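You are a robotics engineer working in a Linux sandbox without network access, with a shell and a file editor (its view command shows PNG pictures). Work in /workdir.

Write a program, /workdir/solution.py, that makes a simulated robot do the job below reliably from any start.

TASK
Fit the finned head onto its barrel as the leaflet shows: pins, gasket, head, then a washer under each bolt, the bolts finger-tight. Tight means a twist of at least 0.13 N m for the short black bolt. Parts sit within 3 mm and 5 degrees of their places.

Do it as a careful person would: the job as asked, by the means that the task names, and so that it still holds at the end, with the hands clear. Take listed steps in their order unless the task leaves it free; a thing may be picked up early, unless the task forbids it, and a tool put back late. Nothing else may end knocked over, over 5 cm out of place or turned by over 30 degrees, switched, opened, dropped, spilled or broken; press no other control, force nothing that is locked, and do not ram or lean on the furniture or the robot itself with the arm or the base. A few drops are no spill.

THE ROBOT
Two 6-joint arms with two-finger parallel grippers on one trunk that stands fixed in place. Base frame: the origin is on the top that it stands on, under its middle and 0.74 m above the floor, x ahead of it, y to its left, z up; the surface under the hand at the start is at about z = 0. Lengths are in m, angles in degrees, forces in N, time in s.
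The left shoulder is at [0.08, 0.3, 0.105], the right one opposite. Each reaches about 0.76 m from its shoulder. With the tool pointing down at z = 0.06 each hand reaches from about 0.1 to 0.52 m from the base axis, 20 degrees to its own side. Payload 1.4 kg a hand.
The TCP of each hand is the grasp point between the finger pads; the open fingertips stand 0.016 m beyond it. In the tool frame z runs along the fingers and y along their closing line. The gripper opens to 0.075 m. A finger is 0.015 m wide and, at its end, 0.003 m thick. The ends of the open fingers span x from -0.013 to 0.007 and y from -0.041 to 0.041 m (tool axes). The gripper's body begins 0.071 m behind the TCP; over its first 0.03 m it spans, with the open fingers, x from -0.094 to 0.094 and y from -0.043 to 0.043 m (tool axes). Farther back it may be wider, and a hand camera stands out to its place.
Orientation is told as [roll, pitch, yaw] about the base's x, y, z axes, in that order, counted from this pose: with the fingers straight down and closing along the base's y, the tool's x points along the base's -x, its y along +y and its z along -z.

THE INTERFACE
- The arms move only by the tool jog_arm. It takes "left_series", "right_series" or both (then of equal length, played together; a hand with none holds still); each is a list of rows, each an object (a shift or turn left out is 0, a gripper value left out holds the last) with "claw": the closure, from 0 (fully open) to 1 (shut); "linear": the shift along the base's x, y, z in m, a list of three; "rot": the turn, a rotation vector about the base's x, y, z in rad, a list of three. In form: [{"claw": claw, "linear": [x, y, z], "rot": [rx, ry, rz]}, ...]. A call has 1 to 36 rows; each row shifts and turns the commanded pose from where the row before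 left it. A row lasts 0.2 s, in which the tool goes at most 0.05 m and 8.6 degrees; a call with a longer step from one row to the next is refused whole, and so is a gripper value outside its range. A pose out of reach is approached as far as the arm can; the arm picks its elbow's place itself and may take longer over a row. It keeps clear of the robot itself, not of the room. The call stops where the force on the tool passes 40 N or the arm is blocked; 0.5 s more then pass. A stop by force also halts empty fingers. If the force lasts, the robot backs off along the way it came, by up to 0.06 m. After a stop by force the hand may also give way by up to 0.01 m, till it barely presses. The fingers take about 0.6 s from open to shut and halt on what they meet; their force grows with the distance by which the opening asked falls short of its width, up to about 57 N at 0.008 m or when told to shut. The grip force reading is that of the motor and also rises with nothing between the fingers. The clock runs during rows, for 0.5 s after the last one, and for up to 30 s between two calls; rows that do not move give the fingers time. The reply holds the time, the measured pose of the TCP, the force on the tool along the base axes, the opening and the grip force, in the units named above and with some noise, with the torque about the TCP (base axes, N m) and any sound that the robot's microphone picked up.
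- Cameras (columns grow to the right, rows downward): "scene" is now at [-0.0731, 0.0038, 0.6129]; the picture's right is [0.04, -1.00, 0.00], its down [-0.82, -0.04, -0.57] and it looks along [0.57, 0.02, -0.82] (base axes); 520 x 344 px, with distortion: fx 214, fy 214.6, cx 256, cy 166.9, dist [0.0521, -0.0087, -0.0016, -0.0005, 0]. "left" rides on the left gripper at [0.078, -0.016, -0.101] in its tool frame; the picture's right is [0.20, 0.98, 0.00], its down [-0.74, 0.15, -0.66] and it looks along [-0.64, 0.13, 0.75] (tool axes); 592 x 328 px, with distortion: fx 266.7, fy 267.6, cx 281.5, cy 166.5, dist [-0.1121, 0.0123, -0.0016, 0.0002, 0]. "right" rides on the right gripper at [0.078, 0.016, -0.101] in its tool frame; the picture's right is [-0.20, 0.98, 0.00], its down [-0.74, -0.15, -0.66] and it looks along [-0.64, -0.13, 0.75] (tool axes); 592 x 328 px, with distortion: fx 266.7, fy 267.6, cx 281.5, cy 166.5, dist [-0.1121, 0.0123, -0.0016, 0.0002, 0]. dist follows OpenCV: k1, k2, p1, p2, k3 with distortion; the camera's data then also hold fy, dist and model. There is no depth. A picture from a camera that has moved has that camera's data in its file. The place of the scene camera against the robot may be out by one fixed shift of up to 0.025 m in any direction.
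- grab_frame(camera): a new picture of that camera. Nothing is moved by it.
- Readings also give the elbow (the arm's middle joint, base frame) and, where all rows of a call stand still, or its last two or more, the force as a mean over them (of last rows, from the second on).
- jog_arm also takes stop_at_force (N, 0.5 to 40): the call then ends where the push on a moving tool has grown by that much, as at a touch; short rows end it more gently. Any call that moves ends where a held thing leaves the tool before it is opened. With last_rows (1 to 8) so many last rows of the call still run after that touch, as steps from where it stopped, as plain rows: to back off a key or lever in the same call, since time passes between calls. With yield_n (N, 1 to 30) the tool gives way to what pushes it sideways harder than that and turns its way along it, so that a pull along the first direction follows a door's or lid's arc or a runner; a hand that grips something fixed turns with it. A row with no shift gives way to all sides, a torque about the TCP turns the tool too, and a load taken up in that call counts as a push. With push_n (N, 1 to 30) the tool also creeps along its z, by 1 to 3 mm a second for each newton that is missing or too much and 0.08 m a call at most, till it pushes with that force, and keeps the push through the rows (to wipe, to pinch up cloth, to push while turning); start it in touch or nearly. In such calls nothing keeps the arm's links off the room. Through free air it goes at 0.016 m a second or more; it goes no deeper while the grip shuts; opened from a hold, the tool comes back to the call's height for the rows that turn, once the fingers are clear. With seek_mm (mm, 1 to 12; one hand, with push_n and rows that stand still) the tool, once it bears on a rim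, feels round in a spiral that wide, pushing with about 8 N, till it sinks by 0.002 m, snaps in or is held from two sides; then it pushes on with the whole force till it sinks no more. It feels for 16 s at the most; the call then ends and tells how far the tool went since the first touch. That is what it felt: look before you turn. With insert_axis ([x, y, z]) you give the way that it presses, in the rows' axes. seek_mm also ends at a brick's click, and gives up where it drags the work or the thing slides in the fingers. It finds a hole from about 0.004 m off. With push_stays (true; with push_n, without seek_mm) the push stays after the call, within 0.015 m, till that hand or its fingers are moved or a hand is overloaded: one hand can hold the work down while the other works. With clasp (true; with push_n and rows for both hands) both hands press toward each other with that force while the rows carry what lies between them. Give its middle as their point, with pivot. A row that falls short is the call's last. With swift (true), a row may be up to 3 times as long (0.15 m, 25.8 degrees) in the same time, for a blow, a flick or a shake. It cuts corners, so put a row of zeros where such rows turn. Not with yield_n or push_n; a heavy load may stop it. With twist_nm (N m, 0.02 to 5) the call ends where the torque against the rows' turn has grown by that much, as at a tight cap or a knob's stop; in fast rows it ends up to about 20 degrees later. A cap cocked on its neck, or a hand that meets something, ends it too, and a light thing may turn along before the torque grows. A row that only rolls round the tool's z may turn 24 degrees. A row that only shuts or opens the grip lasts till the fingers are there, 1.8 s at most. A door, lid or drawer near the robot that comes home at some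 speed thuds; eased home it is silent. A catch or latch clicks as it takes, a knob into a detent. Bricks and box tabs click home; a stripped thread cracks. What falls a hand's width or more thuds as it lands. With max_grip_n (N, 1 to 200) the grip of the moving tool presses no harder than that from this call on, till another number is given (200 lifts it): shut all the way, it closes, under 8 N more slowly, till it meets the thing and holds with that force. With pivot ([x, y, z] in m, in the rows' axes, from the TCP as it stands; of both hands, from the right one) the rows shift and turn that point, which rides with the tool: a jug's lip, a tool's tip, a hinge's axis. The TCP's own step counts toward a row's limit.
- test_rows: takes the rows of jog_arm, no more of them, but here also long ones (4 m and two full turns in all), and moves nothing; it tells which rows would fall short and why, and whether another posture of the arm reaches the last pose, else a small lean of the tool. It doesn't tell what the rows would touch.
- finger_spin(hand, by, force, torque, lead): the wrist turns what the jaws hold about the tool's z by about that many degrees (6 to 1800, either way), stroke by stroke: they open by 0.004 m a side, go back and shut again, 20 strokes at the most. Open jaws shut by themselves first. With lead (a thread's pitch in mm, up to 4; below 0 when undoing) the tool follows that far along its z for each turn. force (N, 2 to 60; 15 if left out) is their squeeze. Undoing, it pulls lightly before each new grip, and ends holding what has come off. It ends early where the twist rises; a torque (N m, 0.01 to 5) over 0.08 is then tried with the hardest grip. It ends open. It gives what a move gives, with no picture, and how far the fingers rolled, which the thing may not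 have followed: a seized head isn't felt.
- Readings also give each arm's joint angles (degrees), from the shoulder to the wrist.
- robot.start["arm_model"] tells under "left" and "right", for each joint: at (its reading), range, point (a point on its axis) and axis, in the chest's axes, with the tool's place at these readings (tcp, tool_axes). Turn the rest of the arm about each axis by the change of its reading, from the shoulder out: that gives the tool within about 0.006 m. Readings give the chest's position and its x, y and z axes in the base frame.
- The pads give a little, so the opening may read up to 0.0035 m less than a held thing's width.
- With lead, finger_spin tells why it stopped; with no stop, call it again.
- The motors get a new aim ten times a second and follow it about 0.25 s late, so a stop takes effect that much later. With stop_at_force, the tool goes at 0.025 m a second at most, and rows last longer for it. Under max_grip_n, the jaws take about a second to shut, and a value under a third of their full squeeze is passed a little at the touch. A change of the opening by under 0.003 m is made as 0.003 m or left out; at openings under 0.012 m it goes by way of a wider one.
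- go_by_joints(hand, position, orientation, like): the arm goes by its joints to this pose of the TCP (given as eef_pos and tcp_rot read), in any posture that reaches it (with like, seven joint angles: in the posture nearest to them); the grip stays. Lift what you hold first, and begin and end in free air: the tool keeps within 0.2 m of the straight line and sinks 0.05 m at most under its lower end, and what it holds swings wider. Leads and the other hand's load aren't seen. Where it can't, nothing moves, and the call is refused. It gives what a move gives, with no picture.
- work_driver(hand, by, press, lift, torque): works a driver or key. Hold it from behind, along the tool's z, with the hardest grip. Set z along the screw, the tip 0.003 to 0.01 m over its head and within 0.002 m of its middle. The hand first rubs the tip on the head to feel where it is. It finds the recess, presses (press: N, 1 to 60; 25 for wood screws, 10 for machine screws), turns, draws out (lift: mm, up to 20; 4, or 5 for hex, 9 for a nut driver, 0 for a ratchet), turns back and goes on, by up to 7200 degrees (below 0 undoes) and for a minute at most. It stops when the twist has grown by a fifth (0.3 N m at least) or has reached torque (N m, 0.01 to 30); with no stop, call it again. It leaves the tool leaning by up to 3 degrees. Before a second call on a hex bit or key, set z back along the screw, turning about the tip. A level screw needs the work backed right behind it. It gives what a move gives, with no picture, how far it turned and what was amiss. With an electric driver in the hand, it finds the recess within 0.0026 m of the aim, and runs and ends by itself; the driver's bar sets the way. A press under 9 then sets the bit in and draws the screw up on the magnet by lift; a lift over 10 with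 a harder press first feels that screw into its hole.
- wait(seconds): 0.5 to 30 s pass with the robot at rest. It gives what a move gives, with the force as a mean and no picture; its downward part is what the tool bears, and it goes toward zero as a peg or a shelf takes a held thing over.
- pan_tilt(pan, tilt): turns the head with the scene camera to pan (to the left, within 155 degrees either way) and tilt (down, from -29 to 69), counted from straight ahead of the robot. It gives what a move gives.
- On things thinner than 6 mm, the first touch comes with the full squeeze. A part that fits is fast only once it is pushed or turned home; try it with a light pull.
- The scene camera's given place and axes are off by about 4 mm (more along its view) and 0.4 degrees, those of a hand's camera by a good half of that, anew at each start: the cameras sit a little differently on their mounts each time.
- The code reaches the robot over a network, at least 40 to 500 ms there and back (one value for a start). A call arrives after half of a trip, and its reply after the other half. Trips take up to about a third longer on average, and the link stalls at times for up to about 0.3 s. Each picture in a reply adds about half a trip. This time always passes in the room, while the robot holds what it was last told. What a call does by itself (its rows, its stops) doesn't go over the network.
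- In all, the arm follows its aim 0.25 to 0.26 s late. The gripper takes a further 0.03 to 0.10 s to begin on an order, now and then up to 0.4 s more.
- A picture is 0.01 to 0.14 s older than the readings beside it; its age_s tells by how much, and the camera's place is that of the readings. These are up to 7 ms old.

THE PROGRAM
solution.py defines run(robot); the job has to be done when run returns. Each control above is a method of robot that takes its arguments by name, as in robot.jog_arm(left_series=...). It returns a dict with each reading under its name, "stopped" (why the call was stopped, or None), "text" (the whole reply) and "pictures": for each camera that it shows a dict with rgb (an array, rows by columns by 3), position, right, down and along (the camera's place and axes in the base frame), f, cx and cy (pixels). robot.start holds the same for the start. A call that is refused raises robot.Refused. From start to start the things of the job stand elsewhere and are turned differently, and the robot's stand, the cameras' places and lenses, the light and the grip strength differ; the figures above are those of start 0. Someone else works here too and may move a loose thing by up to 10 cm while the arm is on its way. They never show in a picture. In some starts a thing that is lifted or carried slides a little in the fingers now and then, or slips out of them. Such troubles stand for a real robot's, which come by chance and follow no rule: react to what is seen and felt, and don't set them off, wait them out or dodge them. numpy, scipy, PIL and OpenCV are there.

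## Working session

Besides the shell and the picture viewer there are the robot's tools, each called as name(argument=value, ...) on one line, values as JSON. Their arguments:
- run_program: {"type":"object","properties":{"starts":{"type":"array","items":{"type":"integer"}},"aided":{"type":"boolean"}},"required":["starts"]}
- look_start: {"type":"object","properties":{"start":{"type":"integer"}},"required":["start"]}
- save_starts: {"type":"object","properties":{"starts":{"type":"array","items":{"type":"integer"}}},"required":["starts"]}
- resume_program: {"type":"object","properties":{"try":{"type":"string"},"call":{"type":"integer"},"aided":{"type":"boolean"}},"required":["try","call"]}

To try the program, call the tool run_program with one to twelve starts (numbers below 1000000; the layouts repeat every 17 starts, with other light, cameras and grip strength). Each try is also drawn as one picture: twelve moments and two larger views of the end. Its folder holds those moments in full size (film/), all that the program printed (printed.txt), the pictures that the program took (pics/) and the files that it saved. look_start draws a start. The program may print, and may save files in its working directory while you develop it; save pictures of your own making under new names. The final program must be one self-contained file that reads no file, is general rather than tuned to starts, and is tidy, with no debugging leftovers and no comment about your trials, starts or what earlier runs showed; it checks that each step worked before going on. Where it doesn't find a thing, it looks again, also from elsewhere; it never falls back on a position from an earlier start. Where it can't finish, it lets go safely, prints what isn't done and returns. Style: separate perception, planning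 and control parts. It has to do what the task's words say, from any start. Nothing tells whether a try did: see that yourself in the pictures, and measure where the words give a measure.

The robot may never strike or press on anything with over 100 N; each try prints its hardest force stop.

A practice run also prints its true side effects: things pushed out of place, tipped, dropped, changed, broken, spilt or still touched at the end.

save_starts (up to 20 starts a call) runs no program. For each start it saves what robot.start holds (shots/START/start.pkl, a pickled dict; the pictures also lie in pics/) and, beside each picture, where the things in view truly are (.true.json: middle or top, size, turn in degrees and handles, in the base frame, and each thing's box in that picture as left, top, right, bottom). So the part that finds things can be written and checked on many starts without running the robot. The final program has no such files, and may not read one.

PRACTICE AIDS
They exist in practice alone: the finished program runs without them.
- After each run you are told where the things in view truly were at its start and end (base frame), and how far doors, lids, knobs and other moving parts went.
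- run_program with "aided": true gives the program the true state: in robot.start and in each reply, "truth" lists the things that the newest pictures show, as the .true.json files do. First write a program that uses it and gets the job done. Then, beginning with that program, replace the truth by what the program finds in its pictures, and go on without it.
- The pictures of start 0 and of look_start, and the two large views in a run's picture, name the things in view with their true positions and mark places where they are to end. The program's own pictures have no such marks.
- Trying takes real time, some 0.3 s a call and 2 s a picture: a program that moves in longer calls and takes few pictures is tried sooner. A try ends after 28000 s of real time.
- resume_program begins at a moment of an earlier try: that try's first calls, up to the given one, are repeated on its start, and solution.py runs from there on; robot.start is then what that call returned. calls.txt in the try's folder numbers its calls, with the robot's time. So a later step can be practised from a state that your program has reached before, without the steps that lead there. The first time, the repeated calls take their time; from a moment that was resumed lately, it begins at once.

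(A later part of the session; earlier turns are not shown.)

```bash
cd /workdir/dev; cat harness.py x11.py build.sh; cat m/b_parts.py
```

```text
# ================================================================ dev harness
import sys, pickle, time, traceback
np.set_printoptions(precision=2, suppress=True, linewidth=220)
U6 = spread(1, 1)


class Logged:
    def __init__(s, robot, n0=0):
        s.__dict__.update(robot=robot, start=robot.start, Refused=robot.Refused, n=n0, truth=robot.start.get('truth'), t=0, job=None, f=open('log.pkl', 'wb'))
        pickle.dump(('start', {}, robot.start, {}), s.f)

    def __getattr__(s, name):
        if name.startswith('__'): raise AttributeError(name)
        def call(**k):
            s.n += 1
            extra = {'n': s.n}
            if s.job is not None:
                for a in s.job.arms: extra[a.side] = (a.q.copy(), a.kin.flaws.copy(), a.width, a.aim.copy())
                extra['things'] = [(t.name, t.pose.copy(), [(p.name, p.pose.copy()) for p in t.fitted]) for t in s.job.bench.things]
            r = getattr(s.robot, name)(**k)
            pickle.dump((name, k, r, extra), s.f); s.f.flush()
            if r.get('truth'): s.truth = r['truth']
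            s.t = r.get('time_s', s.t)
            if r.get('stopped'): print('   [stop]', s.n, name, r['stopped'])
            return r
        return call

    def __reduce__(s): return (int, (s.n,))


DEV = {}
def tr(name): return [o for o in DEV['robot'].truth or [] if name in o['name'] and 'yaw' in o]
def say(*a): print('[%d %.0fs c%.0f]' % (DEV['robot'].n, DEV['robot'].t, time.process_time()), *a, flush=True)


class DevPickler(pickle.Pickler):
    def persistent_id(s, o):
        if isinstance(o, type) and globals().get(o.__name__) is o: return o.__name__


class DevUnpickler(pickle.Unpickler):
    def persistent_load(s, name): return globals()[name]


def checkpoint(job, name):
    job.arms[0].note(job.robot.wait(seconds=0.5))
    job.dev_truth = job.robot.truth
    DevPickler(open('ck_%s.pkl' % name, 'wb')).dump(job); say('CHECKPOINT', name, 'call', job.robot.n)


def dev_run(robot, make, body, resume=None):
    sys.stdout = open('out.txt', 'w'); t0 = time.time()
    if resume:
        job = DevUnpickler(open(resume, 'rb')).load(); lr = DEV['robot'] = Logged(robot, job.robot); job.robot = lr
        lr.truth = lr.truth or job.dev_truth
        for a in job.arms: a.robot = lr
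        for v in vars(job).values():
            if hasattr(v, 'robot'): v.robot = lr
    else:
        lr = DEV['robot'] = Logged(robot); job = make(lr)
    lr.job = job
    try: body(job)
    except Exception: traceback.print_exc(file=sys.stdout)
    say('end; real %.0f s' % (time.time() - t0))


DEVN = {'pin': 'locating pin', 'washer': 'thick washer', 'bolt': 'short black bolt', 'head': 'finned cylinder head', 'gasket': 'copper head gasket'}
def dev_miss(part):
    """believed minus true, in mm, with the barrel's own offset taken out"""
    r = DEV['robot']; T = [o for o in r.truth or [] if 'yaw' in o]
    for o in T:
        if o['name'] == 'finned cylinder barrel': DEV['barrel'] = o
    C = [o for o in T if o['name'] == DEVN[part.name]]
    if not C or 'barrel' not in DEV: return ''
    b = DEV['barrel']; W = upright(*b['centre'][:2], DECK_Z, b['yaw']); B = r.job.bench['barrel'].pose
    mid = place(part.pose, {'gasket': (0, -.011, -.001), 'head': (0, 0, .028)}[part.name]) if part.name in FRONTS else part.middle
    mid = place(W @ inv(B), mid) if norm((mid - B[:3, 3])[:2]) < 0.08 else mid + (W - B)[:3, 3]
    o = min(C, key=lambda o: norm(o['centre'] - mid))
    return '{vs true %s tilt %s}' % (((mid - o['centre']) * 1e3).round(1), o['tilt'])


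STEPS = [(n, k) for n in ('pin', 'gasket', 'head', 'washer', 'bolt') for k in range(len(SEATS[n]))] + [('spin', k) for k in (0, 2, 1, 3)]
def dev_steps(j, first=0, last=99):
    for i, (n, k) in list(enumerate(STEPS))[first:last]:
        say('=====', i, n, k)
        if n == 'spin': j.tighten(min((p for p in j.bench['barrel'].fitted if p.name == 'bolt'), key=lambda p: norm(p.pose[:2, 3] - BOLT_HOLES[k])))
        else: j.install(n, SEATS[n][k])
        checkpoint(j, 's%d' % (i + 1))


def body(j):
    j.survey(); checkpoint(j, 's0'); dev_steps(j, 0, 4)


def run(robot): dev_run(robot, Job, body)
#!/bin/bash
cd /workdir/dev
cat $(for f in $(cat order.txt); do echo m/$f.py; done) harness.py "$@" > ../solution.py
python3 -c "import ast;ast.parse(open('/workdir/solution.py').read())"


# ---------------------------------------------------------------- perception: the parts

# The barrel's and the gasket's frames lie in their top faces, all others at the thing's bottom
# (a bolt's at its tip). The fronts point along -y.
BOARD_Z, DECK_Z, GASKET_Z = 0.008, 0.090, 0.024
GASKET_THICKNESS, BOSS_HEIGHT, WASHER_THICKNESS = 0.002, 0.032, 0.004
PIN_LENGTH, PIN_DEPTH, SHANK_LENGTH, FLANGE_TOP, BOLT_LENGTH = 0.024, 0.012, 0.045, 0.0463, 0.058
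BOLT_HOLES = np.array([(0.038, 0.034), (-0.038, 0.034), (-0.038, -0.034), (0.038, -0.034)])
PIN_HOLES = np.array([(0.043, -0.008), (-0.043, -0.008)])
LEAFLET_FOOT, LEAFLET_TOP = np.array([0.2105, -0.0925, 0.013]), np.array([0.2105, 0.054, 0.265])

# Boxes are (x, y, low, high, half x, half y), cylinders (x, y, low, high, radius).
BODIES = {
    "barrel": [(0, 0, -0.09, 0, 0.058, 0.054), (0, 0, -0.09, -0.076, 0.085, 0.072)],
    "gasket": [(0, 0, -0.002, 0, 0.056, 0.052), (0, -0.063, -0.002, 0, 0.014, 0.011)],
    "head": [(0, 0, 0, 0.031, 0.056, 0.052), (0, 0, 0, 0.0522, 0.014), (0, 0, 0, 0.0555, 0.0093)],
    "gasket board": [(0, 0, 0, 0.008, 0.105, 0.105), (0.07, -0.0025, 0.008, 0.0182, 0.014, 0.045),
                     (-0.0045, 0.01, 0.008, 0.022, 0.005, 0.06), (-0.0665, 0.01, 0.008, 0.022, 0.005, 0.06)],
    "bolt board": [(0, 0, 0, 0.008, 0.135, 0.105), (0, 0.075, 0.008, 0.038, 0.1, 0.014),
                   (0.0555, -0.021, 0.008, 0.016, 0.004, 0.06), (0.1055, -0.021, 0.008, 0.016, 0.004, 0.06)],
    "pin": [(0, 0, 0, PIN_LENGTH, 0.005)],
    "washer": [(0, 0, 0, WASHER_THICKNESS, 0.0115)],
    "bolt": [(0, 0, 0.0012, SHANK_LENGTH, 0.00473), (0, 0, SHANK_LENGTH, FLANGE_TOP, 0.01035),
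             (0, 0, FLANGE_TOP, BOLT_LENGTH, 0.0088)]}


def plate_outline(bolt_hole, pin_hole, bore, shade):
    return np.vstack([arc(x, y, 0, bolt_hole, 16, shade) for x, y in BOLT_HOLES]
                     + [arc(x, y, 0, pin_hole, 16, shade) for x, y in PIN_HOLES]
                     + [arc(0, 0, 0, bore, 40), rounded_box(0.056, 0.052, 0.012, 0)])


def head_top():
    fins = [segment((k * 0.0102 + s * 0.0015, -s * half, 0.03), (k * 0.0102 + s * 0.0015, s * half, 0.03), count, 1)
            for k in range(-5, 6) for s in (1, -1) for half, count in [(0.05, 10) if abs(k) < 3 else (0.018, 4)]]
    bosses = [arc(x, y, BOSS_HEIGHT, radius, count, shade) for x, y in BOLT_HOLES
              for radius, count, shade in ((0.0135, 26, 0), (0.0056, 16, -1))]
    return np.vstack(fins + bosses + [arc(0, 0, 0.0522, 0.014, 24), arc(0, 0, 0.0555, 0.0093, 20)])


DECK_OUTLINE = plate_outline(0.0052, 0.00506, 0.026, -1)
GASKET_OUTLINE = plate_outline(0.0056, 0.00525, 0.02675, 0)
HEAD_OUTLINE = head_top()


def head_outline(eye):
    return unhidden(HEAD_OUTLINE, eye, BODIES["head"][1:] + [(x, y, 0, BOSS_HEIGHT, 0.0135) for x, y in BOLT_HOLES])


def board_outline(name, eye):
    board, rack = BODIES[name][:2]
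    return np.vstack([box_edges(*board, eye, 120), box_edges(*rack, eye, 70, -1)])


def leaflet_outline(eye):
    corners = np.array([LEAFLET_FOOT, LEAFLET_TOP, LEAFLET_TOP * (-1, 1, 1), LEAFLET_FOOT * (-1, 1, 1)])
    return np.vstack([segment(a, b, 30, 1) for a, b in zip(corners, np.roll(corners, -1, 0))])


def pin_outline(eye):
    rings = [arc(0, 0, z, radius, 14) for z, radius in ((0, 0.0038), (0.0011, 0.005), (0.0229, 0.005), (0.024, 0.0038))]
    outline = unhidden(np.vstack(rings + [flanks(0, 0, 0.0011, 0.0229, 0.005, eye, 12)]), eye, [(0, 0, 0.0011, 0.0229, 0.005)])
    streak = flanks(*unit(eye[:2]) * 0.0048, 0.0011, 0.0229, 0.0014, eye, 12, 1)
    return np.vstack([outline, streak]) if abs(unit(eye)[2]) < 0.45 else outline


def washer_outline(eye):
    top, bottom = (WASHER_THICKNESS, 0.0005) if eye[2] > 0 else (0, WASHER_THICKNESS - 0.0005)
    rings = [arc(0, 0, top, 0.0115, 30), arc(0, 0, top, 0.0052, 20), arc(0, 0, bottom, 0.0114, 30)]
    return unhidden(np.vstack(rings), eye, [(0, 0, *sorted((top, bottom)), 0.0114)])


def bolt_outline(eye):
    shank, flange, hexagon = BODIES["bolt"]
    edges = [flanks(*shank, eye, 20, -1), flanks(*flange, eye, 1, -1), arc(0, 0, shank[2], shank[4], 14),
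             arc(0, 0, flange[2], flange[4], 24), arc(0, 0, flange[3], flange[4], 24), arc(0, 0, BOLT_LENGTH, hexagon[4], 14)]
    return unhidden(np.vstack(edges), eye, BODIES["bolt"])


SHAPES = {"barrel": lambda eye: DECK_OUTLINE, "gasket": lambda eye: GASKET_OUTLINE, "head": head_outline,
          "gasket board": lambda eye: board_outline("gasket board", eye),
          "bolt board": lambda eye: board_outline("bolt board", eye), "leaflet": leaflet_outline,
          "pin": pin_outline, "washer": washer_outline, "bolt": bolt_outline}

# One finger, in the tool's frame with its pad at y = 0: its outline and its two convex pieces.
FINGER_EDGE = np.array([(-50.5, 2.16, -36.0), (-6.29, -0.46, 13.13), (5.32, 0.14, 15.27), (6.22, 2.62, 15.24),
                        (6.4, 7.43, -12.55), (6.51, 22.36, -48.46), (3.28, 26.32, -52.48)]) * MM
FINGER_HULLS = [np.array([(6.5, 0, 15.5), (6.5, 2.7, 15.5), (-6.5, 0, 13.5), (-6.5, 2.7, 13.5), (7, 7.5, -12),
                          (7, 0, -12), (-29, 0, -12), (-25, 7, -12)]) * MM,
                np.array([(7, 7.5, -12), (7, 0, -12), (-29, 0, -12), (-25, 7, -12), (7, 25, -54), (7, 26, -66),
                          (7, 0, -71), (-64, 0, -52), (-55, 24, -52), (-64, 0, -71), (-55, 24, -71)]) * MM]


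def both_fingers(points, width):
    return [(points + Y * width / 2) * (1, side, 1) for side in (1, -1)]


def finger_outline(width):
    return np.vstack([segment(a, b, count, shade) for corners, shade in zip(both_fingers(FINGER_EDGE, width), (1, -1))
                      for a, b, count in zip(corners, corners[1:], (16, 4, 2, 10, 16, 3))])


def hand_hulls(width):
    """The convex pieces of a hand that its own camera sees, in the tool's frame."""
    rail = np.array(list(itertools.product((-0.05, 0.008), np.linspace(-0.055, 0.055, 5), (-0.061, -0.075))))
    return [piece for hull in FINGER_HULLS for piece in both_fingers(hull, width)] + [rail]



class Block:
    """A solid: a box, or a cylinder about its z axis."""

    def __init__(self, pose, half, is_round=False):
        self.pose, self.inverse, self.half, self.is_round = pose, inv(pose), np.array(half, float), is_round

    @classmethod
    def on(cls, base, x, y, low, high, half_x, half_y=None):
        return cls(base @ shift(x, y, (low + high) / 2), (half_x, half_y or half_x, (high - low) / 2), half_y is None)

    @classmethod
    def rod(cls, a, b, radius):
        pose = twist(np.r_[(a + b) / 2, aligning(Z + 1e-9 * X, b - a)])
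        return cls(pose, (radius, radius, norm(b - a) / 2 + 0.8 * radius), True)

    def corners(self):
        return place(self.pose, box_corners(*[(-h, h) for h in self.half]))

    def distance(self, points):
        local = np.abs(place(self.inverse, points))
        if self.is_round:
            local[..., 0], local[..., 1] = np.hypot(local[..., 0], local[..., 1]), 0
        beyond = local - self.half
        return norm(np.maximum(beyond, 0), axis=-1) + np.minimum(beyond.max(-1), 0)

    def hides(self, eye, points):
        half = np.maximum(self.half - 0.0008, 0.0004)
        start = place(self.inverse, points)
        ray = place(self.inverse, eye) - start + 1e-12
        a, b = (-half - start) / ray, (half - start) / ray
        return np.maximum(np.minimum(a, b).max(-1), 0) < np.minimum(np.maximum(a, b).min(-1), 1)


def in_sight(eye, points, blocks):
    return ~np.any([np.zeros(np.shape(points)[:-1], bool)] + [block.hides(eye, points) for block in blocks], 0)


def view_of(lens, camera, points, blocks):
    """Which points a camera like that of a picture would show from a pose."""
    return lens.shows(lens.project(place(inv(camera), points))) & in_sight(camera[:3, 3], points, blocks)


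class Thing:
    """Something on the table, with the parts that are fitted to it, whose poses count from its own."""

    def __init__(self, name, pose):
        self.name, self.pose, self.fitted = name, pose, []
        self.first_pose, self.leeway = pose, np.array([0.03, 0.03, 0.0003, 0.2])
        self.front_evidence = self.trust = 0.0

    @property
    def middle(self):
        return place(self.pose, Z * BODIES[self.name][-1][3] / 2)

    def blocks(self, base=np.eye(4)):
        pose = base @ self.pose
        if self.name == "leaflet":
            rise = LEAFLET_TOP - LEAFLET_FOOT
            page = shift(0, *(LEAFLET_FOOT + rise / 2)[1:]) @ twist(np.r_[0, 0, 0, aligning(Z, rise)])
            return [Block(pose @ page @ shift(0, 0.04, -0.006), (LEAFLET_TOP[0] + 0.003, 0.043, norm(rise) / 2 + 0.009))]
        return ([Block.on(pose, *body) for body in BODIES[self.name]]
                + [block for part in self.fitted for block in part.blocks(pose)])

    def outline(self, eye):
        """The edges of the thing, or of the uppermost plate on it, that the small parts on it leave to be seen."""
        plates = [Thing(self.name, np.eye(4))] + [part for part in self.fitted if part.name in ("gasket", "head")]
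        top = plates[-1]
        outline = carried(top.pose, SHAPES[top.name](place(inv(top.pose), eye)))
        return unhidden(outline, eye, [(*part.pose[:2, 3], low + part.pose[2, 3] - 0.001, high + part.pose[2, 3], radius)
                                       for part in self.fitted if part not in plates
                                       for _, _, low, high, radius in BODIES[part.name]])


class Bench:
    """All that is known to be on the table."""

    def __init__(self):
        self.things, self.disproved = [], []

    def __getitem__(self, name):
        return self.all(name)[0]

    def all(self, *names):
        return [thing for thing in self.things if thing.name in names]

    def blocks(self, but=()):
        return [block for thing in self.things if thing not in but for block in thing.blocks()]

    def shape(self, thing):
        """A thing's shape without the edges that other things hide."""
        pose, others = thing.pose, self.blocks([thing])
        others = [block for block in others if block.distance(pose[:3, 3]) < 0.25]

        def outline(eye):
            edges = thing.outline(eye)
            shown = in_sight(place(pose, eye), place(pose, edges[:, :3]), others)
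            return edges[shown] if shown.sum() > 8 else edges
        return outline

    def register(self, picture, things, leeway=spread(2.5, 0.5)):
        """The correction of a picture's pose by which it shows things where they are known to be, or None."""
        eye = picture.pose[:3, 3]
        edges = np.vstack([carried(t.pose, self.shape(t)(place(inv(t.pose), eye))) for t in things])
        edges = edges[picture.shows(picture.pixels(edges[:, :3])) & (norm(edges[:, :3] - eye, axis=1) < eye[2] + 0.3)]
        if len(edges) < 30:
            return None
        middle = shift(*edges[:, :3].mean(0))
        edges = carried(inv(middle), edges)
        fit = track([picture], middle, lambda eye: edges, leeway, (5, 4, 3, 2, 2))
        if fit.score < 0.75:
            slid = search(picture, [middle], lambda eye: edges, 16)[0]
            slid = middle @ shift(*place(inv(middle), slid[:3, 3]))
            fit = max(fit, track([picture], slid, lambda eye: edges, 2 * leeway, (5, 4, 3, 2, 2), middle),
                      key=lambda f: f.score)
        say('   register', [t.name for t in things][:2], len(edges), 'score %.2f' % fit.score, untwist(inv(middle) @ fit.pose) / U6)  # DEV
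        return middle @ inv(fit.pose) if fit.score > 0.55 else None
```

```bash
cd /workdir/dev; cat m/f_grip.py m/f_plan.py; ./build.sh x11.py
```

```text
# ---------------------------------------------------------------- planning: grips

PINCH = np.array([-0.001, 0, 0.009])
PAD = np.array([(x, 0, z) for z in np.arange(3, 15.5, 0.5) for x in np.arange(6, -16, -0.5)
                if z < 14.4 + 0.16 * x and x > -6.5 - 0.88 * (13.5 - z)]) * MM
HOVER, SPIN_OPENING, DETOUR_COST = 0.06, 0.029, 1.5

# Where the parts belong, counted from the barrel; the bolts as they rest before they are turned.
HEAD_TOP = GASKET_THICKNESS + BOSS_HEIGHT
TIGHT_BOLT_Z, LOOSE_BOLT_RISE, THREAD_LEAD = HEAD_TOP + WASHER_THICKNESS - SHANK_LENGTH, 0.0065, 0.0015
SEATS = {"pin": [shift(x, y, -PIN_DEPTH) for x, y in PIN_HOLES],
         "gasket": [shift(0, 0, GASKET_THICKNESS)], "head": [shift(0, 0, GASKET_THICKNESS)],
         "washer": [shift(x, y, HEAD_TOP) for x, y in BOLT_HOLES],
         "bolt": [shift(x, y, TIGHT_BOLT_Z + LOOSE_BOLT_RISE) for x, y in BOLT_HOLES]}
# How high over its seat a part first meets the stack, and how high over it the fingers let go.
FITTING = {"pin": (0.012, 0.0), "gasket": (0.012, 0.005), "head": (0.01, 0.0), "washer": (0.003, 0.0025),
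           "bolt": (0.0385, 0.008)}


class Grip:
    """A way to hold a part: the hand's pose in the part's frame, its opening before, the width after, and a cost."""

    def __init__(self, pose, opening, width, cost=0.0):
        self.pose, self.opening, self.width, self.cost = pose, opening, width, cost


def pinch(lean, floor, top, depth=1.0):
    """The hand leaning on a round part, its fingertips down to a floor and at most a depth past the part's axis."""
    pose, side = tool_pose((0, 0, 0), 0, lean), np.sign(lean)
    pad = place(pose, PAD)
    rise = floor - pad[:, 2].min()
    past = pad[:, 0] * side
    return shift(-side * max(past[pad[:, 2] + rise < top].mean(), past.max() - depth), 0, rise) @ pose


def end_grips(floor, top, opening, width, depths):
    upright_grips = [Grip(pinch(lean, floor, top), opening, width, abs(lean - 22) / 60) for lean in (5, 15, 25, 35)]
    return upright_grips + [Grip(pinch(lean, floor, top, depth), opening, width, cost + 0.4 * k) for k, depth in enumerate(depths)
                            for lean, cost in ((44, 0.5), (52, 0.6), (60, 0.9), (-36, 1.0), (-45, 1.0))]


def side_grips(name, places, opening, width):
    """Grips across a rod that lies, good only for laying it down elsewhere."""
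    grips = [Grip(shift(0, 0, s) @ turn(1, -90) @ tool_pose((0, 0, 0), heading, lean) @ shift(-0.002 * (lean > 0), 0, -0.011),
                  opening, width, k / 10 + abs(lean) / 100)
             for k, s in enumerate(places) for heading in (0, 180) for lean in (0, -12, 20)]
    shut, body = np.vstack(both_fingers(FINGER_SKIN, width + 0.003)), Thing(name, np.eye(4)).blocks()
    return [grip for grip in grips if min(block.distance(place(grip.pose, shut)).min() for block in body) > 0]


GRIPS = {"pin": end_grips(0.0135, PIN_LENGTH, 0.02, 0.0085, (0.0038,)),
         "bolt": end_grips(0.049, BOLT_LENGTH, 0.028, 0.0165, (0.008, 0.006)),
         "washer": [Grip(pinch(lean, floor, WASHER_THICKNESS), 0.032, 0.022, cost + abs(lean - 15) / 60)
                    for lean in (8, 16, 24, 32) for floor, cost in ((-0.002, 0), (0.0007, 0.8))],
         "gasket": [Grip(tool_pose((x, y, -0.001), heading, lean) @ shift(0.002, 0, -0.0095), 0.043, width, abs(lean - 12) / 60)
                    for lean in (0, 10, 20, 30) for x, y, width, headings in
                    ((0.0414, -0.003, 0.028, (90, 270)), (-0.0414, -0.003, 0.028, (90, 270)), (0, 0.0394, 0.024, (0, 180)))
                    for heading in headings],
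         "head": [Grip(tool_pose((0, 0, 0.046), heading, lean) @ shift(*-PINCH), 0.044, 0.0274, abs(lean - 22) / 60)
                  for lean in (5, 15, 25, 33) for heading in range(0, 360, 15)]}
SIDE_GRIPS = {"pin": side_grips("pin", (0.012,), 0.019, 0.0085),
              "bolt": side_grips("bolt", (0.029, 0.022, 0.015, 0.008), 0.018, 0.008) + side_grips("bolt", (0.056,), 0.028, 0.0165)}


def like_poses(name, pose):
    """The poses in which a part looks the same."""
    if name in FRONTS:
        return [pose]
    ends = [np.eye(4)] if name == "bolt" else [np.eye(4), shift(0, 0, BODIES[name][0][3]) @ turn(1, 180)]
    return [pose @ end @ turn(2, spin) for end in ends for spin in range(0, 360, 10)]


class Transfer:
    """A plan for one arm to take a part with a grip and to set it down; the poses are the part's."""

    def __init__(self, arm, grip, start, goal, cost):
        self.arm, self.grip, self.start, self.goal, self.cost = arm, grip, start, goal, cost
        self.is_detour = False


class GripPlanner:
    """Chooses how an arm takes and sets down a part among the given obstacles."""

    def __init__(self, arm, name, seat, blocks):
        self.arm, self.name, self.seat, self.blocks = arm, name, seat, blocks
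        self.rooms, self.settings = {}, {}

    def easiest(self, grip, poses, lift, raised=0.0):
        """The cost of the easiest of a part's poses for a grip, and that pose."""
        if grip.opening not in self.rooms:
            self.rooms[grip.opening] = Room(self.arm.kin, self.blocks, grip.opening)
        room, best = self.rooms[grip.opening], (np.inf, None)
        for pose in poses:
            hand = shift(0, 0, raised) @ pose @ grip.pose
            if hand[2, 2] < -0.45 and abs(hand[2, 1]) < 0.37:
                cost = room.strain(hand, lift) + 5 * hand[2, 1] ** 2
                if cost < best[0]:
                    eye = place(shift(0, 0, 0.03) @ hand, self.arm.kin.mount[:3, 3])
                    cost += 1.5 * (1 - in_sight(eye, place(pose, CORES.get(self.name, [Z * 0.05])) + 0.004 * Z,
                                                self.blocks).mean()) * (raised == 0)
                best = min(best, (cost, pose), key=lambda b: b[0])
        return best

    def taking(self, grip, pose):
        return self.easiest(grip, like_poses(self.name, pose), HOVER)

    def setting(self, grip):
        if grip not in self.settings:
            entry, release = FITTING[self.name]
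            self.settings[grip] = self.easiest(grip, like_poses(self.name, self.seat)[:36], entry - release + 0.03, release + 0.003)
        return self.settings[grip]

    def transfer(self, start, limit):
        """The cheapest plan to bring the part from a pose to its seat, if one costs less than a limit."""
        best = None
        for grip in sorted(GRIPS[self.name], key=lambda grip: grip.cost):
            take, first = self.taking(grip, start) if grip.cost < limit else (np.inf, None)
            put, last = self.setting(grip) if grip.cost + take < limit else (np.inf, None)
            if grip.cost + take + put < limit:
                limit = grip.cost + take + put
                best = Transfer(self.arm, grip, first, last, limit)
        return best

    def free_spots(self, count=8):
        """Flat places with room round them, the handiest for this arm first."""
        spots = box_corners(np.arange(0.18, 0.47, 0.02), np.arange(-0.42, 0.43, 0.02), [0])
        ground = [block for block in self.blocks if block.corners()[:, 2].max() < 0.01]
        levels = heights(ground, spots[:, None] + ring(0, 0.04, 8))
        spots[:, 2] = levels.max(1)
        room = np.min([block.distance(spots + 0.008 * Z) for block in self.blocks if block not in ground], 0)
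        merit = (np.minimum(room, 0.065) - 0.12 * np.abs(norm(spots - self.arm.kin.base, axis=1) - 0.27)
                 + 0.005 * (spots[:, 2] > 0) - (np.ptp(levels, axis=1) > 0.001) - (room < 0.04))
        for _ in range(count):
            if merit.max() > -0.5:
                spot = spots[merit.argmax()]
                merit[norm(spots - spot, axis=1) < 0.05] = -1
                yield spot, ground

    def detour(self, start, planners, limit):
        """The cheapest plan to lay a rod down where one of the arms can take it as its seat needs."""
        takings = [(*self.taking(grip, start), grip) for grip in SIDE_GRIPS.get(self.name, [])]
        takings = sorted(((cost + grip.cost + DETOUR_COST, first, grip) for cost, first, grip in takings), key=lambda t: t[0])
        takings = [taking for taking in takings if taking[0] < limit][:6]
        best, yaws = None, np.arange(0, 360, 20.0)
        for spot, ground in self.free_spots() if takings else []:
            for rest in lying(self.name, ground, np.tile(spot, (len(yaws), 1)), yaws):
                onward = cheapest(planner.transfer(rest, min(limit - takings[0][0], 3)) for planner in planners)
                for take, first, grip in takings if onward else []:
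                    put, last = self.easiest(grip, [rest], HOVER, 0.002)
                    if take + put + onward.cost < limit:
                        limit = take + put + onward.cost
                        best = Transfer(self.arm, grip, first, last, limit)
                        best.is_detour = True
            if best and best.cost < takings[0][0] + 1.5:
                break
        return best


def spinning(kin, blocks, top):
    """The cost, the lean and the first and last heading of the best strokes for turning a bolt with its top here."""
    room, headings, best = Room(kin, blocks, SPIN_OPENING), azimuth(kin, top) + np.arange(105, -106, -15), (np.inf,)
    for lean in (6, 13, 20, 27, 34, 41):
        strains = [room.strain(spin_pose(top, heading, lean), 0.03) for heading in headings]
        for steps in (8, 12):
            for k in range(len(headings) - steps):
                cost = max(strains[k:k + steps + 1]) + lean / 30 + 0.3 * (steps == 8)
                best = min(best, (cost, lean, headings[k], headings[k + steps]))
    return best


def spin_pose(top, heading, lean):
    return upright(*top, heading) @ pinch(lean, -0.008, 0)


def cheapest(plans):
    return min((plan for plan in plans if plan), key=lambda plan: plan.cost, default=None)


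# ---------------------------------------------------------------- planning: room to move

def skin(corners, spacing):
    """Points all over the surface of a convex body."""
    points = []
    for a, b, c in corners[ConvexHull(corners).simplices]:
        n = int(np.ceil(max(norm(a - b), norm(b - c), norm(c - a)) / spacing))
        points += [a + (b - a) * i / n + (c - a) * j / n for i in range(n + 1) for j in range(n + 1 - i)]
    points = np.array(points)
    _, first = np.unique(np.rint(points / (0.8 * spacing)), axis=0, return_index=True)
    return np.vstack([corners, points[first]])


FINGER_SKIN = np.vstack([skin(FINGER_HULLS[0], 0.004), skin(FINGER_HULLS[1], 0.009)])
BODY_SKIN = np.vstack([skin(box_corners((-0.094, 0.008), (-0.043, 0.043), (-0.071, -0.101)), 0.018),
                       skin(box_corners((-0.078, -0.01), (-0.034, 0.034), (-0.101, -0.2)), 0.025),
                       skin(box_corners((0, 0.075), (-0.025, 0.025), (-0.115, -0.135)), 0.025)])
CAMERA_SKIN = skin(box_corners((-0.022, 0.022), (-0.022, 0.022), (-0.025, 0.002)), 0.012)
TABLE = Block.on(np.eye(4), 0.3, 0, -0.2, 0, 1.5, 1.5)
MAST = Block.rod(np.zeros(3), np.array([-0.05, 0, 0.65]), 0.05)
PARKED = np.array([-25, -5, 75, 80, 90, 0.0])


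def arm_blocks(kin, q, width):
    """An arm from its foot to its hand, as obstacles."""
    frames = kin.true_links(q)
    joints, hand = [f[:3, 3] for f in frames], frames[-1]
    return [Block.rod(kin.base, kin.base + 0.1 * Z, 0.06), Block.rod(joints[1], joints[2], 0.045),
            Block.rod(joints[2], joints[3], 0.055), Block.rod(joints[3], joints[4], 0.045),
            Block.on(hand, 0.008, 0, -0.2, -0.075, 0.105, 0.055),
            Block.on(hand, -0.035, 0, -0.075, -0.035, 0.043, max(width / 2 + 0.026, 0.055)),
            Block.on(hand, -0.02, 0, -0.035, -0.012, 0.027, width / 2 + 0.017),
            Block.on(hand, -0.01, 0, -0.012, 0.003, 0.017, width / 2 + 0.007),
            Block.on(hand, -0.003, 0, 0.003, 0.015, 0.01, width / 2 + 0.004)]


class Room:
    """Tells how much room an arm has among obstacles, and finds it ways between them."""
    AMPLE = 0.07

    def __init__(self, kin, blocks, width, load=None):
        self.kin, self.blocks, self.load = kin, list(blocks), load
        self.fingers = np.vstack(both_fingers(FINGER_SKIN, width))
        self.body = np.vstack([BODY_SKIN, place(kin.nominal_mount, CAMERA_SKIN)])
        self.inverses, self.halves = np.array([b.inverse for b in self.blocks]), np.array([b.half for b in self.blocks])

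    def gaps(self, points, ample=AMPLE):
        """The least distance of these points from each obstacle."""
        middle = points.mean(0)
        beyond = np.abs(self.inverses[:, :3] @ np.r_[middle, 1]) - self.halves
        near = norm(np.maximum(beyond, 0), axis=1) < norm(points - middle, axis=1).max() + ample
        return np.array([min(b.distance(points).min(), ample) if n else ample for b, n in zip(self.blocks, near)])

    def all_gaps(self, q, ample=AMPLE):
        """The room of fingers, hand, limbs and load at each obstacle, and of the hand at its own arm."""
        frames = self.kin.true_links(q)
        joints = np.array([f[:3, 3] for f in frames])
        limbs = np.vstack([np.linspace(joints[2], joints[3], 7), joints[4:5]])
        fingers, body = place(frames[-1], self.fingers), place(frames[-1], self.body)
        own = [Block.rod(self.kin.base, self.kin.base + 0.1 * Z, 0.06), Block.rod(joints[1], joints[2], 0.045)]
        gaps = [self.gaps(fingers, ample), self.gaps(body, ample), self.gaps(limbs, ample + 0.05) - 0.05,
                [min(b.distance(np.vstack([body, fingers[::20]])).min() + 0.01, ample) for b in own]]
        if self.load is not None:
            gaps.append(self.gaps(place(frames[-1], self.load), ample))
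        return np.concatenate(gaps)

    def round_all(self, q, ample=AMPLE):
        return self.all_gaps(q, ample).min()

    def strain(self, pose, lift):
        """How tight and awkward it is for the hand to come down to a pose; infinite where it can't."""
        fingers = np.minimum(*[self.gaps(place(shift(0, 0, up) @ pose, self.fingers), 0.005) for up in (0, 0.008)])
        if fingers.min() < -0.0012:
            return np.inf
        q, above = self.kin.solve(pose, 4, 1), self.kin.solve(shift(0, 0, lift) @ pose, 3, 1)
        if q is None or above is None:
            return np.inf
        rest = self.all_gaps(q, 0.02)[len(self.blocks):]
        if rest.min() < 0.004:
            return np.inf
        limits = np.clip(1 - np.minimum(q - LOWER, UPPER - q) / 15, 0, 1)
        return (2 * ((1 - fingers / 0.005) ** 3).sum() + 2 * ((1 - np.minimum(rest, 0.02) / 0.02) ** 2).sum()
                + limits @ limits + 0.2 * (q[5] / 90) ** 2 + 0.3 * ((q[4] - 90) / 45) ** 2 + max(0, -q[1] / 40) ** 2)

    def passes(self, way, wanted):
        """Whether a way keeps the wanted room, save where one of its ends is tighter."""
        ends = [(self.kin.true(q)[:3, 3], self.all_gaps(q, wanted + 0.003) - 0.002) for q in (way[0], way[-1])]
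        for a, b in zip(way, way[1:]):
            count = int(np.abs(b - a).max() / 2.0) + 2
            for share in sorted(np.linspace(0, 1, count), key=lambda s: abs(s - 0.5)):
                q = a + (b - a) * share
                point = self.kin.true(q)[:3, 3]
                least = np.min([gaps + 0.2 * norm(point - end) for end, gaps in ends], 0)
                if (self.all_gaps(q, wanted + 0.003) < np.minimum(least, wanted)).any():
                    return False
        return True

    def route(self, start, goal, wanted=0.025):
        """Joint waypoints from start to goal, lifting the arm where the direct way is tight."""
        for room in (wanted, 0.55 * wanted):
            ways = [[self.lifted(start, up), self.lifted(goal, down)]
                    for up, down in sorted(itertools.product((0, 6, 14, 25, 40), repeat=2), key=sum)]
            ways += [[self.lifted(start, lift), np.r_[start[0], PARKED[1:]], np.r_[goal[0], PARKED[1:]], self.lifted(goal, lift)]
                     for lift in (0, 10)]
            for middle in ways:
                way = [start, *middle, goal]
                if self.passes(way, room):
                    return [b for a, b in zip(way, way[1:]) if np.abs(b - a).max() > 0] or [goal]
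        raise Trouble("no free way for the arm")

    @staticmethod
    def lifted(q, angle):
        return np.clip(q - angle * np.array([0, 0.75, 0.25, 0, 0, 0]), np.minimum(LOWER + 3, q), np.maximum(UPPER - 3, q))


# ---------------------------------------------------------------- planning: where to look from

def azimuth(kin, point):
    return np.arctan2(point[1] - kin.base[1], point[0] - kin.base[0]) / DEG


def viewpoints(kin, targets, distances, tilts, count=250):
    """Joints, and the camera's pose at them, for many looks at one of the targets."""
    rng = np.random.default_rng(0)
    for _ in range(count):
        point = targets[rng.integers(len(targets))]
        pose = (turn(2, azimuth(kin, point) + rng.uniform(-90, 90)) @ turn(0, rng.uniform(-25, 25))
                @ tool_pose((0, 0, 0), 0, rng.uniform(*tilts)))
        sight = place(pose @ kin.mount @ turn(0, rng.uniform(2, 22)), Z * rng.uniform(*distances))
        q = kin.solve(shift(*(point - sight)) @ pose, 4, 1)
        if q is not None:
            yield q, kin.true(q) @ kin.mount


class Coverage:
    """Counts from how many directions the spots of an area have been seen well."""
    WORTH = np.array([1, 0.8, 0.45, 0.1])

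    def __init__(self, spots, weights, blocks):
        self.spots, self.weights, self.blocks = spots, weights, blocks
        self.count, self.rays = np.zeros(len(spots)), []

    def news(self, lens, camera):
        rays = camera[:3, 3] - self.spots
        good = view_of(lens, camera, self.spots, self.blocks) & (unit(rays)[:, 2] > 0.5)
        fresh = np.min([np.ones(len(rays))] + [norm(unit(rays) - old, axis=1) / 0.45 for old in self.rays], 0)
        return good * fresh * np.clip((0.46 - norm(rays, axis=1)) / 0.16, 0, 1), np.where(good[:, None], unit(rays), 9)

    def gain(self, lens, camera):
        worth = np.interp(self.count, range(len(self.WORTH)), self.WORTH)
        return (self.news(lens, camera)[0] * worth) @ self.weights / self.weights.sum()

    def add(self, picture):
        news, rays = self.news(picture, picture.pose)
        self.count += news
        self.rays.append(rays)
```

run_program(starts=[0], aided=true)

```text
start 0: the program ran to its end; ended at 114 s after 52 calls; force stops 0; side effects: none; picture: runs/026_start0/film.png
truly, at the start (base frame, m): finned cylinder barrel middle [0.321, 0.064, 0.045], turned -163.0 degrees; locating pin middle [0.311, 0.442, 0.012], turned -25.0 degrees; locating pin middle [0.44, 0.215, 0.02], turned 163.0 degrees; copper head gasket middle [0.379, 0.336, 0.023], turned -89.0 degrees; finned cylinder head middle [0.279, -0.151, 0.036], turned 166.0 degrees; thick washer middle [0.313, -0.247, 0.018], turned -90.0 degrees; thick washer middle [0.313, -0.297, 0.018], turned -90.0 degrees; thick washer middle [0.373, -0.247, 0.018], turned -90.0 degrees; thick washer middle [0.373, -0.297, 0.018], turned -90.0 degrees; short black bolt middle [0.443, -0.116, 0.037], turned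 -90.0 degrees; short black bolt middle [0.443, -0.166, 0.037], turned -90.0 degrees; short black bolt middle [0.425, -0.31, 0.016], turned 56.0 degrees; short black bolt middle [0.54, -0.212, 0.008], turned 44.0 degrees; gasket board middle [0.378, 0.301, 0.011], turned -89.0 degrees; bolt board middle [0.368, -0.191, 0.019], turned -90.0 degrees; leaflet middle [0.609, 0.106, 0.133], turned -89.0 degrees
truly, at the end (base frame, m): finned cylinder barrel middle [0.321, 0.064, 0.045], turned -163.0 degrees; locating pin middle [0.311, 0.442, 0.012], turned -25.0 degrees; copper head gasket middle [0.379, 0.336, 0.023], turned -89.0 degrees; finned cylinder head middle [0.279, -0.151, 0.036], turned 166.0 degrees; thick washer middle [0.313, -0.247, 0.018], turned -90.0 degrees; thick washer middle [0.313, -0.297, 0.018], turned -90.0 degrees; thick washer middle [0.373, -0.247, 0.018], turned -90.0 degrees; thick washer middle [0.373, -0.297, 0.018], turned -90.0 degrees; short black bolt middle [0.443, -0.116, 0.037], turned -90.0 degrees; short black bolt middle [0.443, -0.166, 0.037], turned -90.0 degrees; short black bolt middle [0.425, -0.31, 0.016], turned 56.0 degrees; short black bolt middle [0.54, -0.212, 0.008], turned 44.0 degrees; gasket board middle [0.378, 0.301, 0.011], turned -89.0 degrees; white wiping cloth middle [0.304, -0.623, 0.018], its own corners [[0.345, -0.707, 0.001], [0.268, -0.67, 0.001], [0.257, -0.623, 0.001], [0.34, -0.493, 0.001]], 30% lying open; bolt board middle [0.368, -0.191, 0.019], turned -90.0 degrees; orange wiping cloth middle [0.065, -0.596, 0.015], its own corners [[0.021, -0.717, 0.01], [0.059, -0.639, 0.001], [0.13, -0.493, 0.001], [0.16, -0.615, 0.001]], 32% lying open
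```

```bash
cd /workdir; cut -c1-200 runs/026*/out.txt | tail -40
```

```text
[37 79s c5] barrel score 0.79 shown 0.91 [-0.13  0.32 -0.2   0.31  0.07  0.06]
[37 79s c5]    front 12.44
[39 85s c6] bolt board score 0.77 shown 0.74 [ 3.02 -1.5  -1.52 -0.29 -0.02  0.36]
[41 92s c6] head score 0.85 shown 1.00 [-1.62  0.12  0.45  0.23  0.17  0.08]
[41 92s c6]    front 1.07
[41 92s c6] bolt board score 0.83 shown 0.58 [ 2.3   0.69  0.57  0.53  0.02 -0.21]
[43 95s c6] head score 0.94 shown 0.80 [ 0.61 -0.33  0.83 -0.08 -0.31  0.28]
[43 95s c6]    front 2.07
[43 95s c6] bolt board score 0.84 shown 0.52 [-0.73 -0.26 -0.01 -0.17  0.11  0.06]
[45 100s c6] head score 0.84 shown 0.68 [-0.68 -0.22 -0.41 -0.08 -0.1   0.01]
[45 100s c6]    front 2.24
[45 100s c6] bolt board score 0.84 shown 0.78 [ 0.16 -0.13 -0.15 -0.17 -0.08 -0.05]
[47 104s c7] bolt board score 0.66 shown 0.53 [ 0.44 -0.84 -0.61 -0.19  0.11 -0.04]
[49 108s c7] head score 0.77 shown 0.73 [-0.18 -0.03 -0.09  0.1  -0.17 -0.09]
[49 108s c7]    front 2.24
[52 114s c7]    register ['barrel', 'gasket'] 1384 score 0.85 [ 5.34  0.09 -5.93 -0.04 -0.36 -0.23]
[52 114s c7]    register ['barrel', 'gasket'] 625 score 0.83 [ 1.09 -0.14 -0.75  0.17 -0.15  0.24]
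[52 114s c7]    register ['barrel', 'gasket'] 678 score 0.89 [-0.22  0.12  0.52  0.2   0.07  0.17]
[52 114s c7]    register ['barrel', 'gasket'] 603 score 0.84 [-0.21  0.19  0.02  0.03  0.01  0.06]
[52 114s c7]    register ['barrel', 'gasket'] 767 score 0.87 [ 0.21 -0.17 -0.    0.14 -0.01  0.03]
[52 114s c7]    register ['barrel', 'gasket'] 409 score 0.90 [-0.08 -0.22  0.82 -0.25  0.02  0.09]
[52 114s c7]    register ['barrel', 'gasket'] 328 score 0.90 [-0.01  0.08 -0.56  0.16  0.07  0.08]
[52 114s c7]    register ['barrel', 'gasket'] 355 score 0.87 [-0.08  0.08 -0.4   0.    0.02  0.03]
[52 114s c7]    register ['barrel', 'gasket'] 300 score 0.85 [ 0.2  -0.49 -0.14  0.15 -0.    0.17]
[52 114s c7]    register ['barrel', 'gasket'] 178 score 0.85 [-0.89  0.59  0.18  0.02  0.1  -0.04]
Traceback (most recent call last):
  File "solution.py", line 2353, in dev_run
    try: body(job)
         ~~~~^^^^^
  File "solution.py", line 2383, in body
    j.survey(); checkpoint(j, 's0'); dev_steps(j, 0, 4)
    ~~~~~~~~^^
  File "solution.py", line 1929, in survey
    self.note_parts(name, pictures[board], self.bench[board].pose[:3, 3], 0.26)
    ~~~~~~~~~~~~~~~^^^^^^^^^^^^^^^^^^^^^^^^^^^^^^^^^^^^^^^^^^^^^^^^^^^^^^^^^^^^
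  File "solution.py", line 1892, in note_parts
    say('   candidate', name, '%.2f' % part.trust, part.middle * 1e3, 'L' * lies(part.pose), dev_miss(part)) if part.trust > 0.55 else None  # DEV
                                                                      ~~~~^~~~~~~~~~~~~~~~~
TypeError: can't multiply sequence by non-int of type 'numpy.bool'
[52 114s c9] end; real 97 s
```

```bash
cd /workdir/dev; sed -i "s/'L' \* lies(part.pose)/'L' * bool(lies(part.pose))/" m/h_work.py; ./build.sh x11.py
```

```text
(no output)
```

run_program(starts=[0], aided=true)

```text
start 0: the program ran to its end; ended at 707 s after 299 calls; force stops 0; side effects: none; picture: runs/027_start0/film.png
truly, at the start (base frame, m): finned cylinder barrel middle [0.321, 0.064, 0.045], turned -163.0 degrees; locating pin middle [0.311, 0.442, 0.012], turned -25.0 degrees; locating pin middle [0.44, 0.215, 0.02], turned 163.0 degrees; copper head gasket middle [0.379, 0.336, 0.023], turned -89.0 degrees; finned cylinder head middle [0.279, -0.151, 0.036], turned 166.0 degrees; thick washer middle [0.313, -0.247, 0.018], turned -90.0 degrees; thick washer middle [0.313, -0.297, 0.018], turned -90.0 degrees; thick washer middle [0.373, -0.247, 0.018], turned -90.0 degrees; thick washer middle [0.373, -0.297, 0.018], turned -90.0 degrees; short black bolt middle [0.443, -0.116, 0.037], turned -90.0 degrees; short black bolt middle [0.443, -0.166, 0.037], turned -90.0 degrees; short black bolt middle [0.425, -0.31, 0.016], turned 56.0 degrees; short black bolt middle [0.54, -0.212, 0.008], turned 44.0 degrees; gasket board middle [0.378, 0.301, 0.011], turned -89.0 degrees; bolt board middle [0.368, -0.191, 0.019], turned -90.0 degrees; leaflet middle [0.609, 0.106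, 0.133], turned -89.0 degrees
truly, at the end (base frame, m): finned cylinder barrel middle [0.321, 0.064, 0.045], turned -163.0 degrees; locating pin middle [0.277, 0.059, 0.09], turned -98.0 degrees; locating pin middle [0.36, 0.085, 0.09], turned 141.0 degrees; copper head gasket middle [0.379, 0.336, 0.023], turned -89.0 degrees; finned cylinder head middle [0.279, -0.151, 0.036], turned 166.0 degrees; thick washer middle [0.313, -0.247, 0.018], turned -90.0 degrees; thick washer middle [0.313, -0.297, 0.018], turned -90.0 degrees; thick washer middle [0.373, -0.247, 0.018], turned -90.0 degrees; thick washer middle [0.373, -0.297, 0.018], turned -90.0 degrees; short black bolt middle [0.443, -0.116, 0.037], turned -90.0 degrees; short black bolt middle [0.443, -0.166, 0.037], turned -90.0 degrees; short black bolt middle [0.425, -0.31, 0.016], turned 56.0 degrees; short black bolt middle [0.54, -0.212, 0.008], turned 44.0 degrees; orange wiping cloth middle [0.065, -0.596, 0.015], its own corners [[0.021, -0.717, 0.01], [0.059, -0.639, 0.001], [0.13, -0.493, 0.001], [0.16, -0.615, 0.001]], 32% lying open; white wiping cloth middle [0.304, -0.623, 0.018], its own corners [[0.345, -0.707, 0.001], [0.268, -0.67, 0.001], [0.257, -0.623, 0.001], [0.34, -0.493, 0.001]], 30% lying open; gasket board middle [0.378, 0.301, 0.011], turned -89.0 degrees
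```

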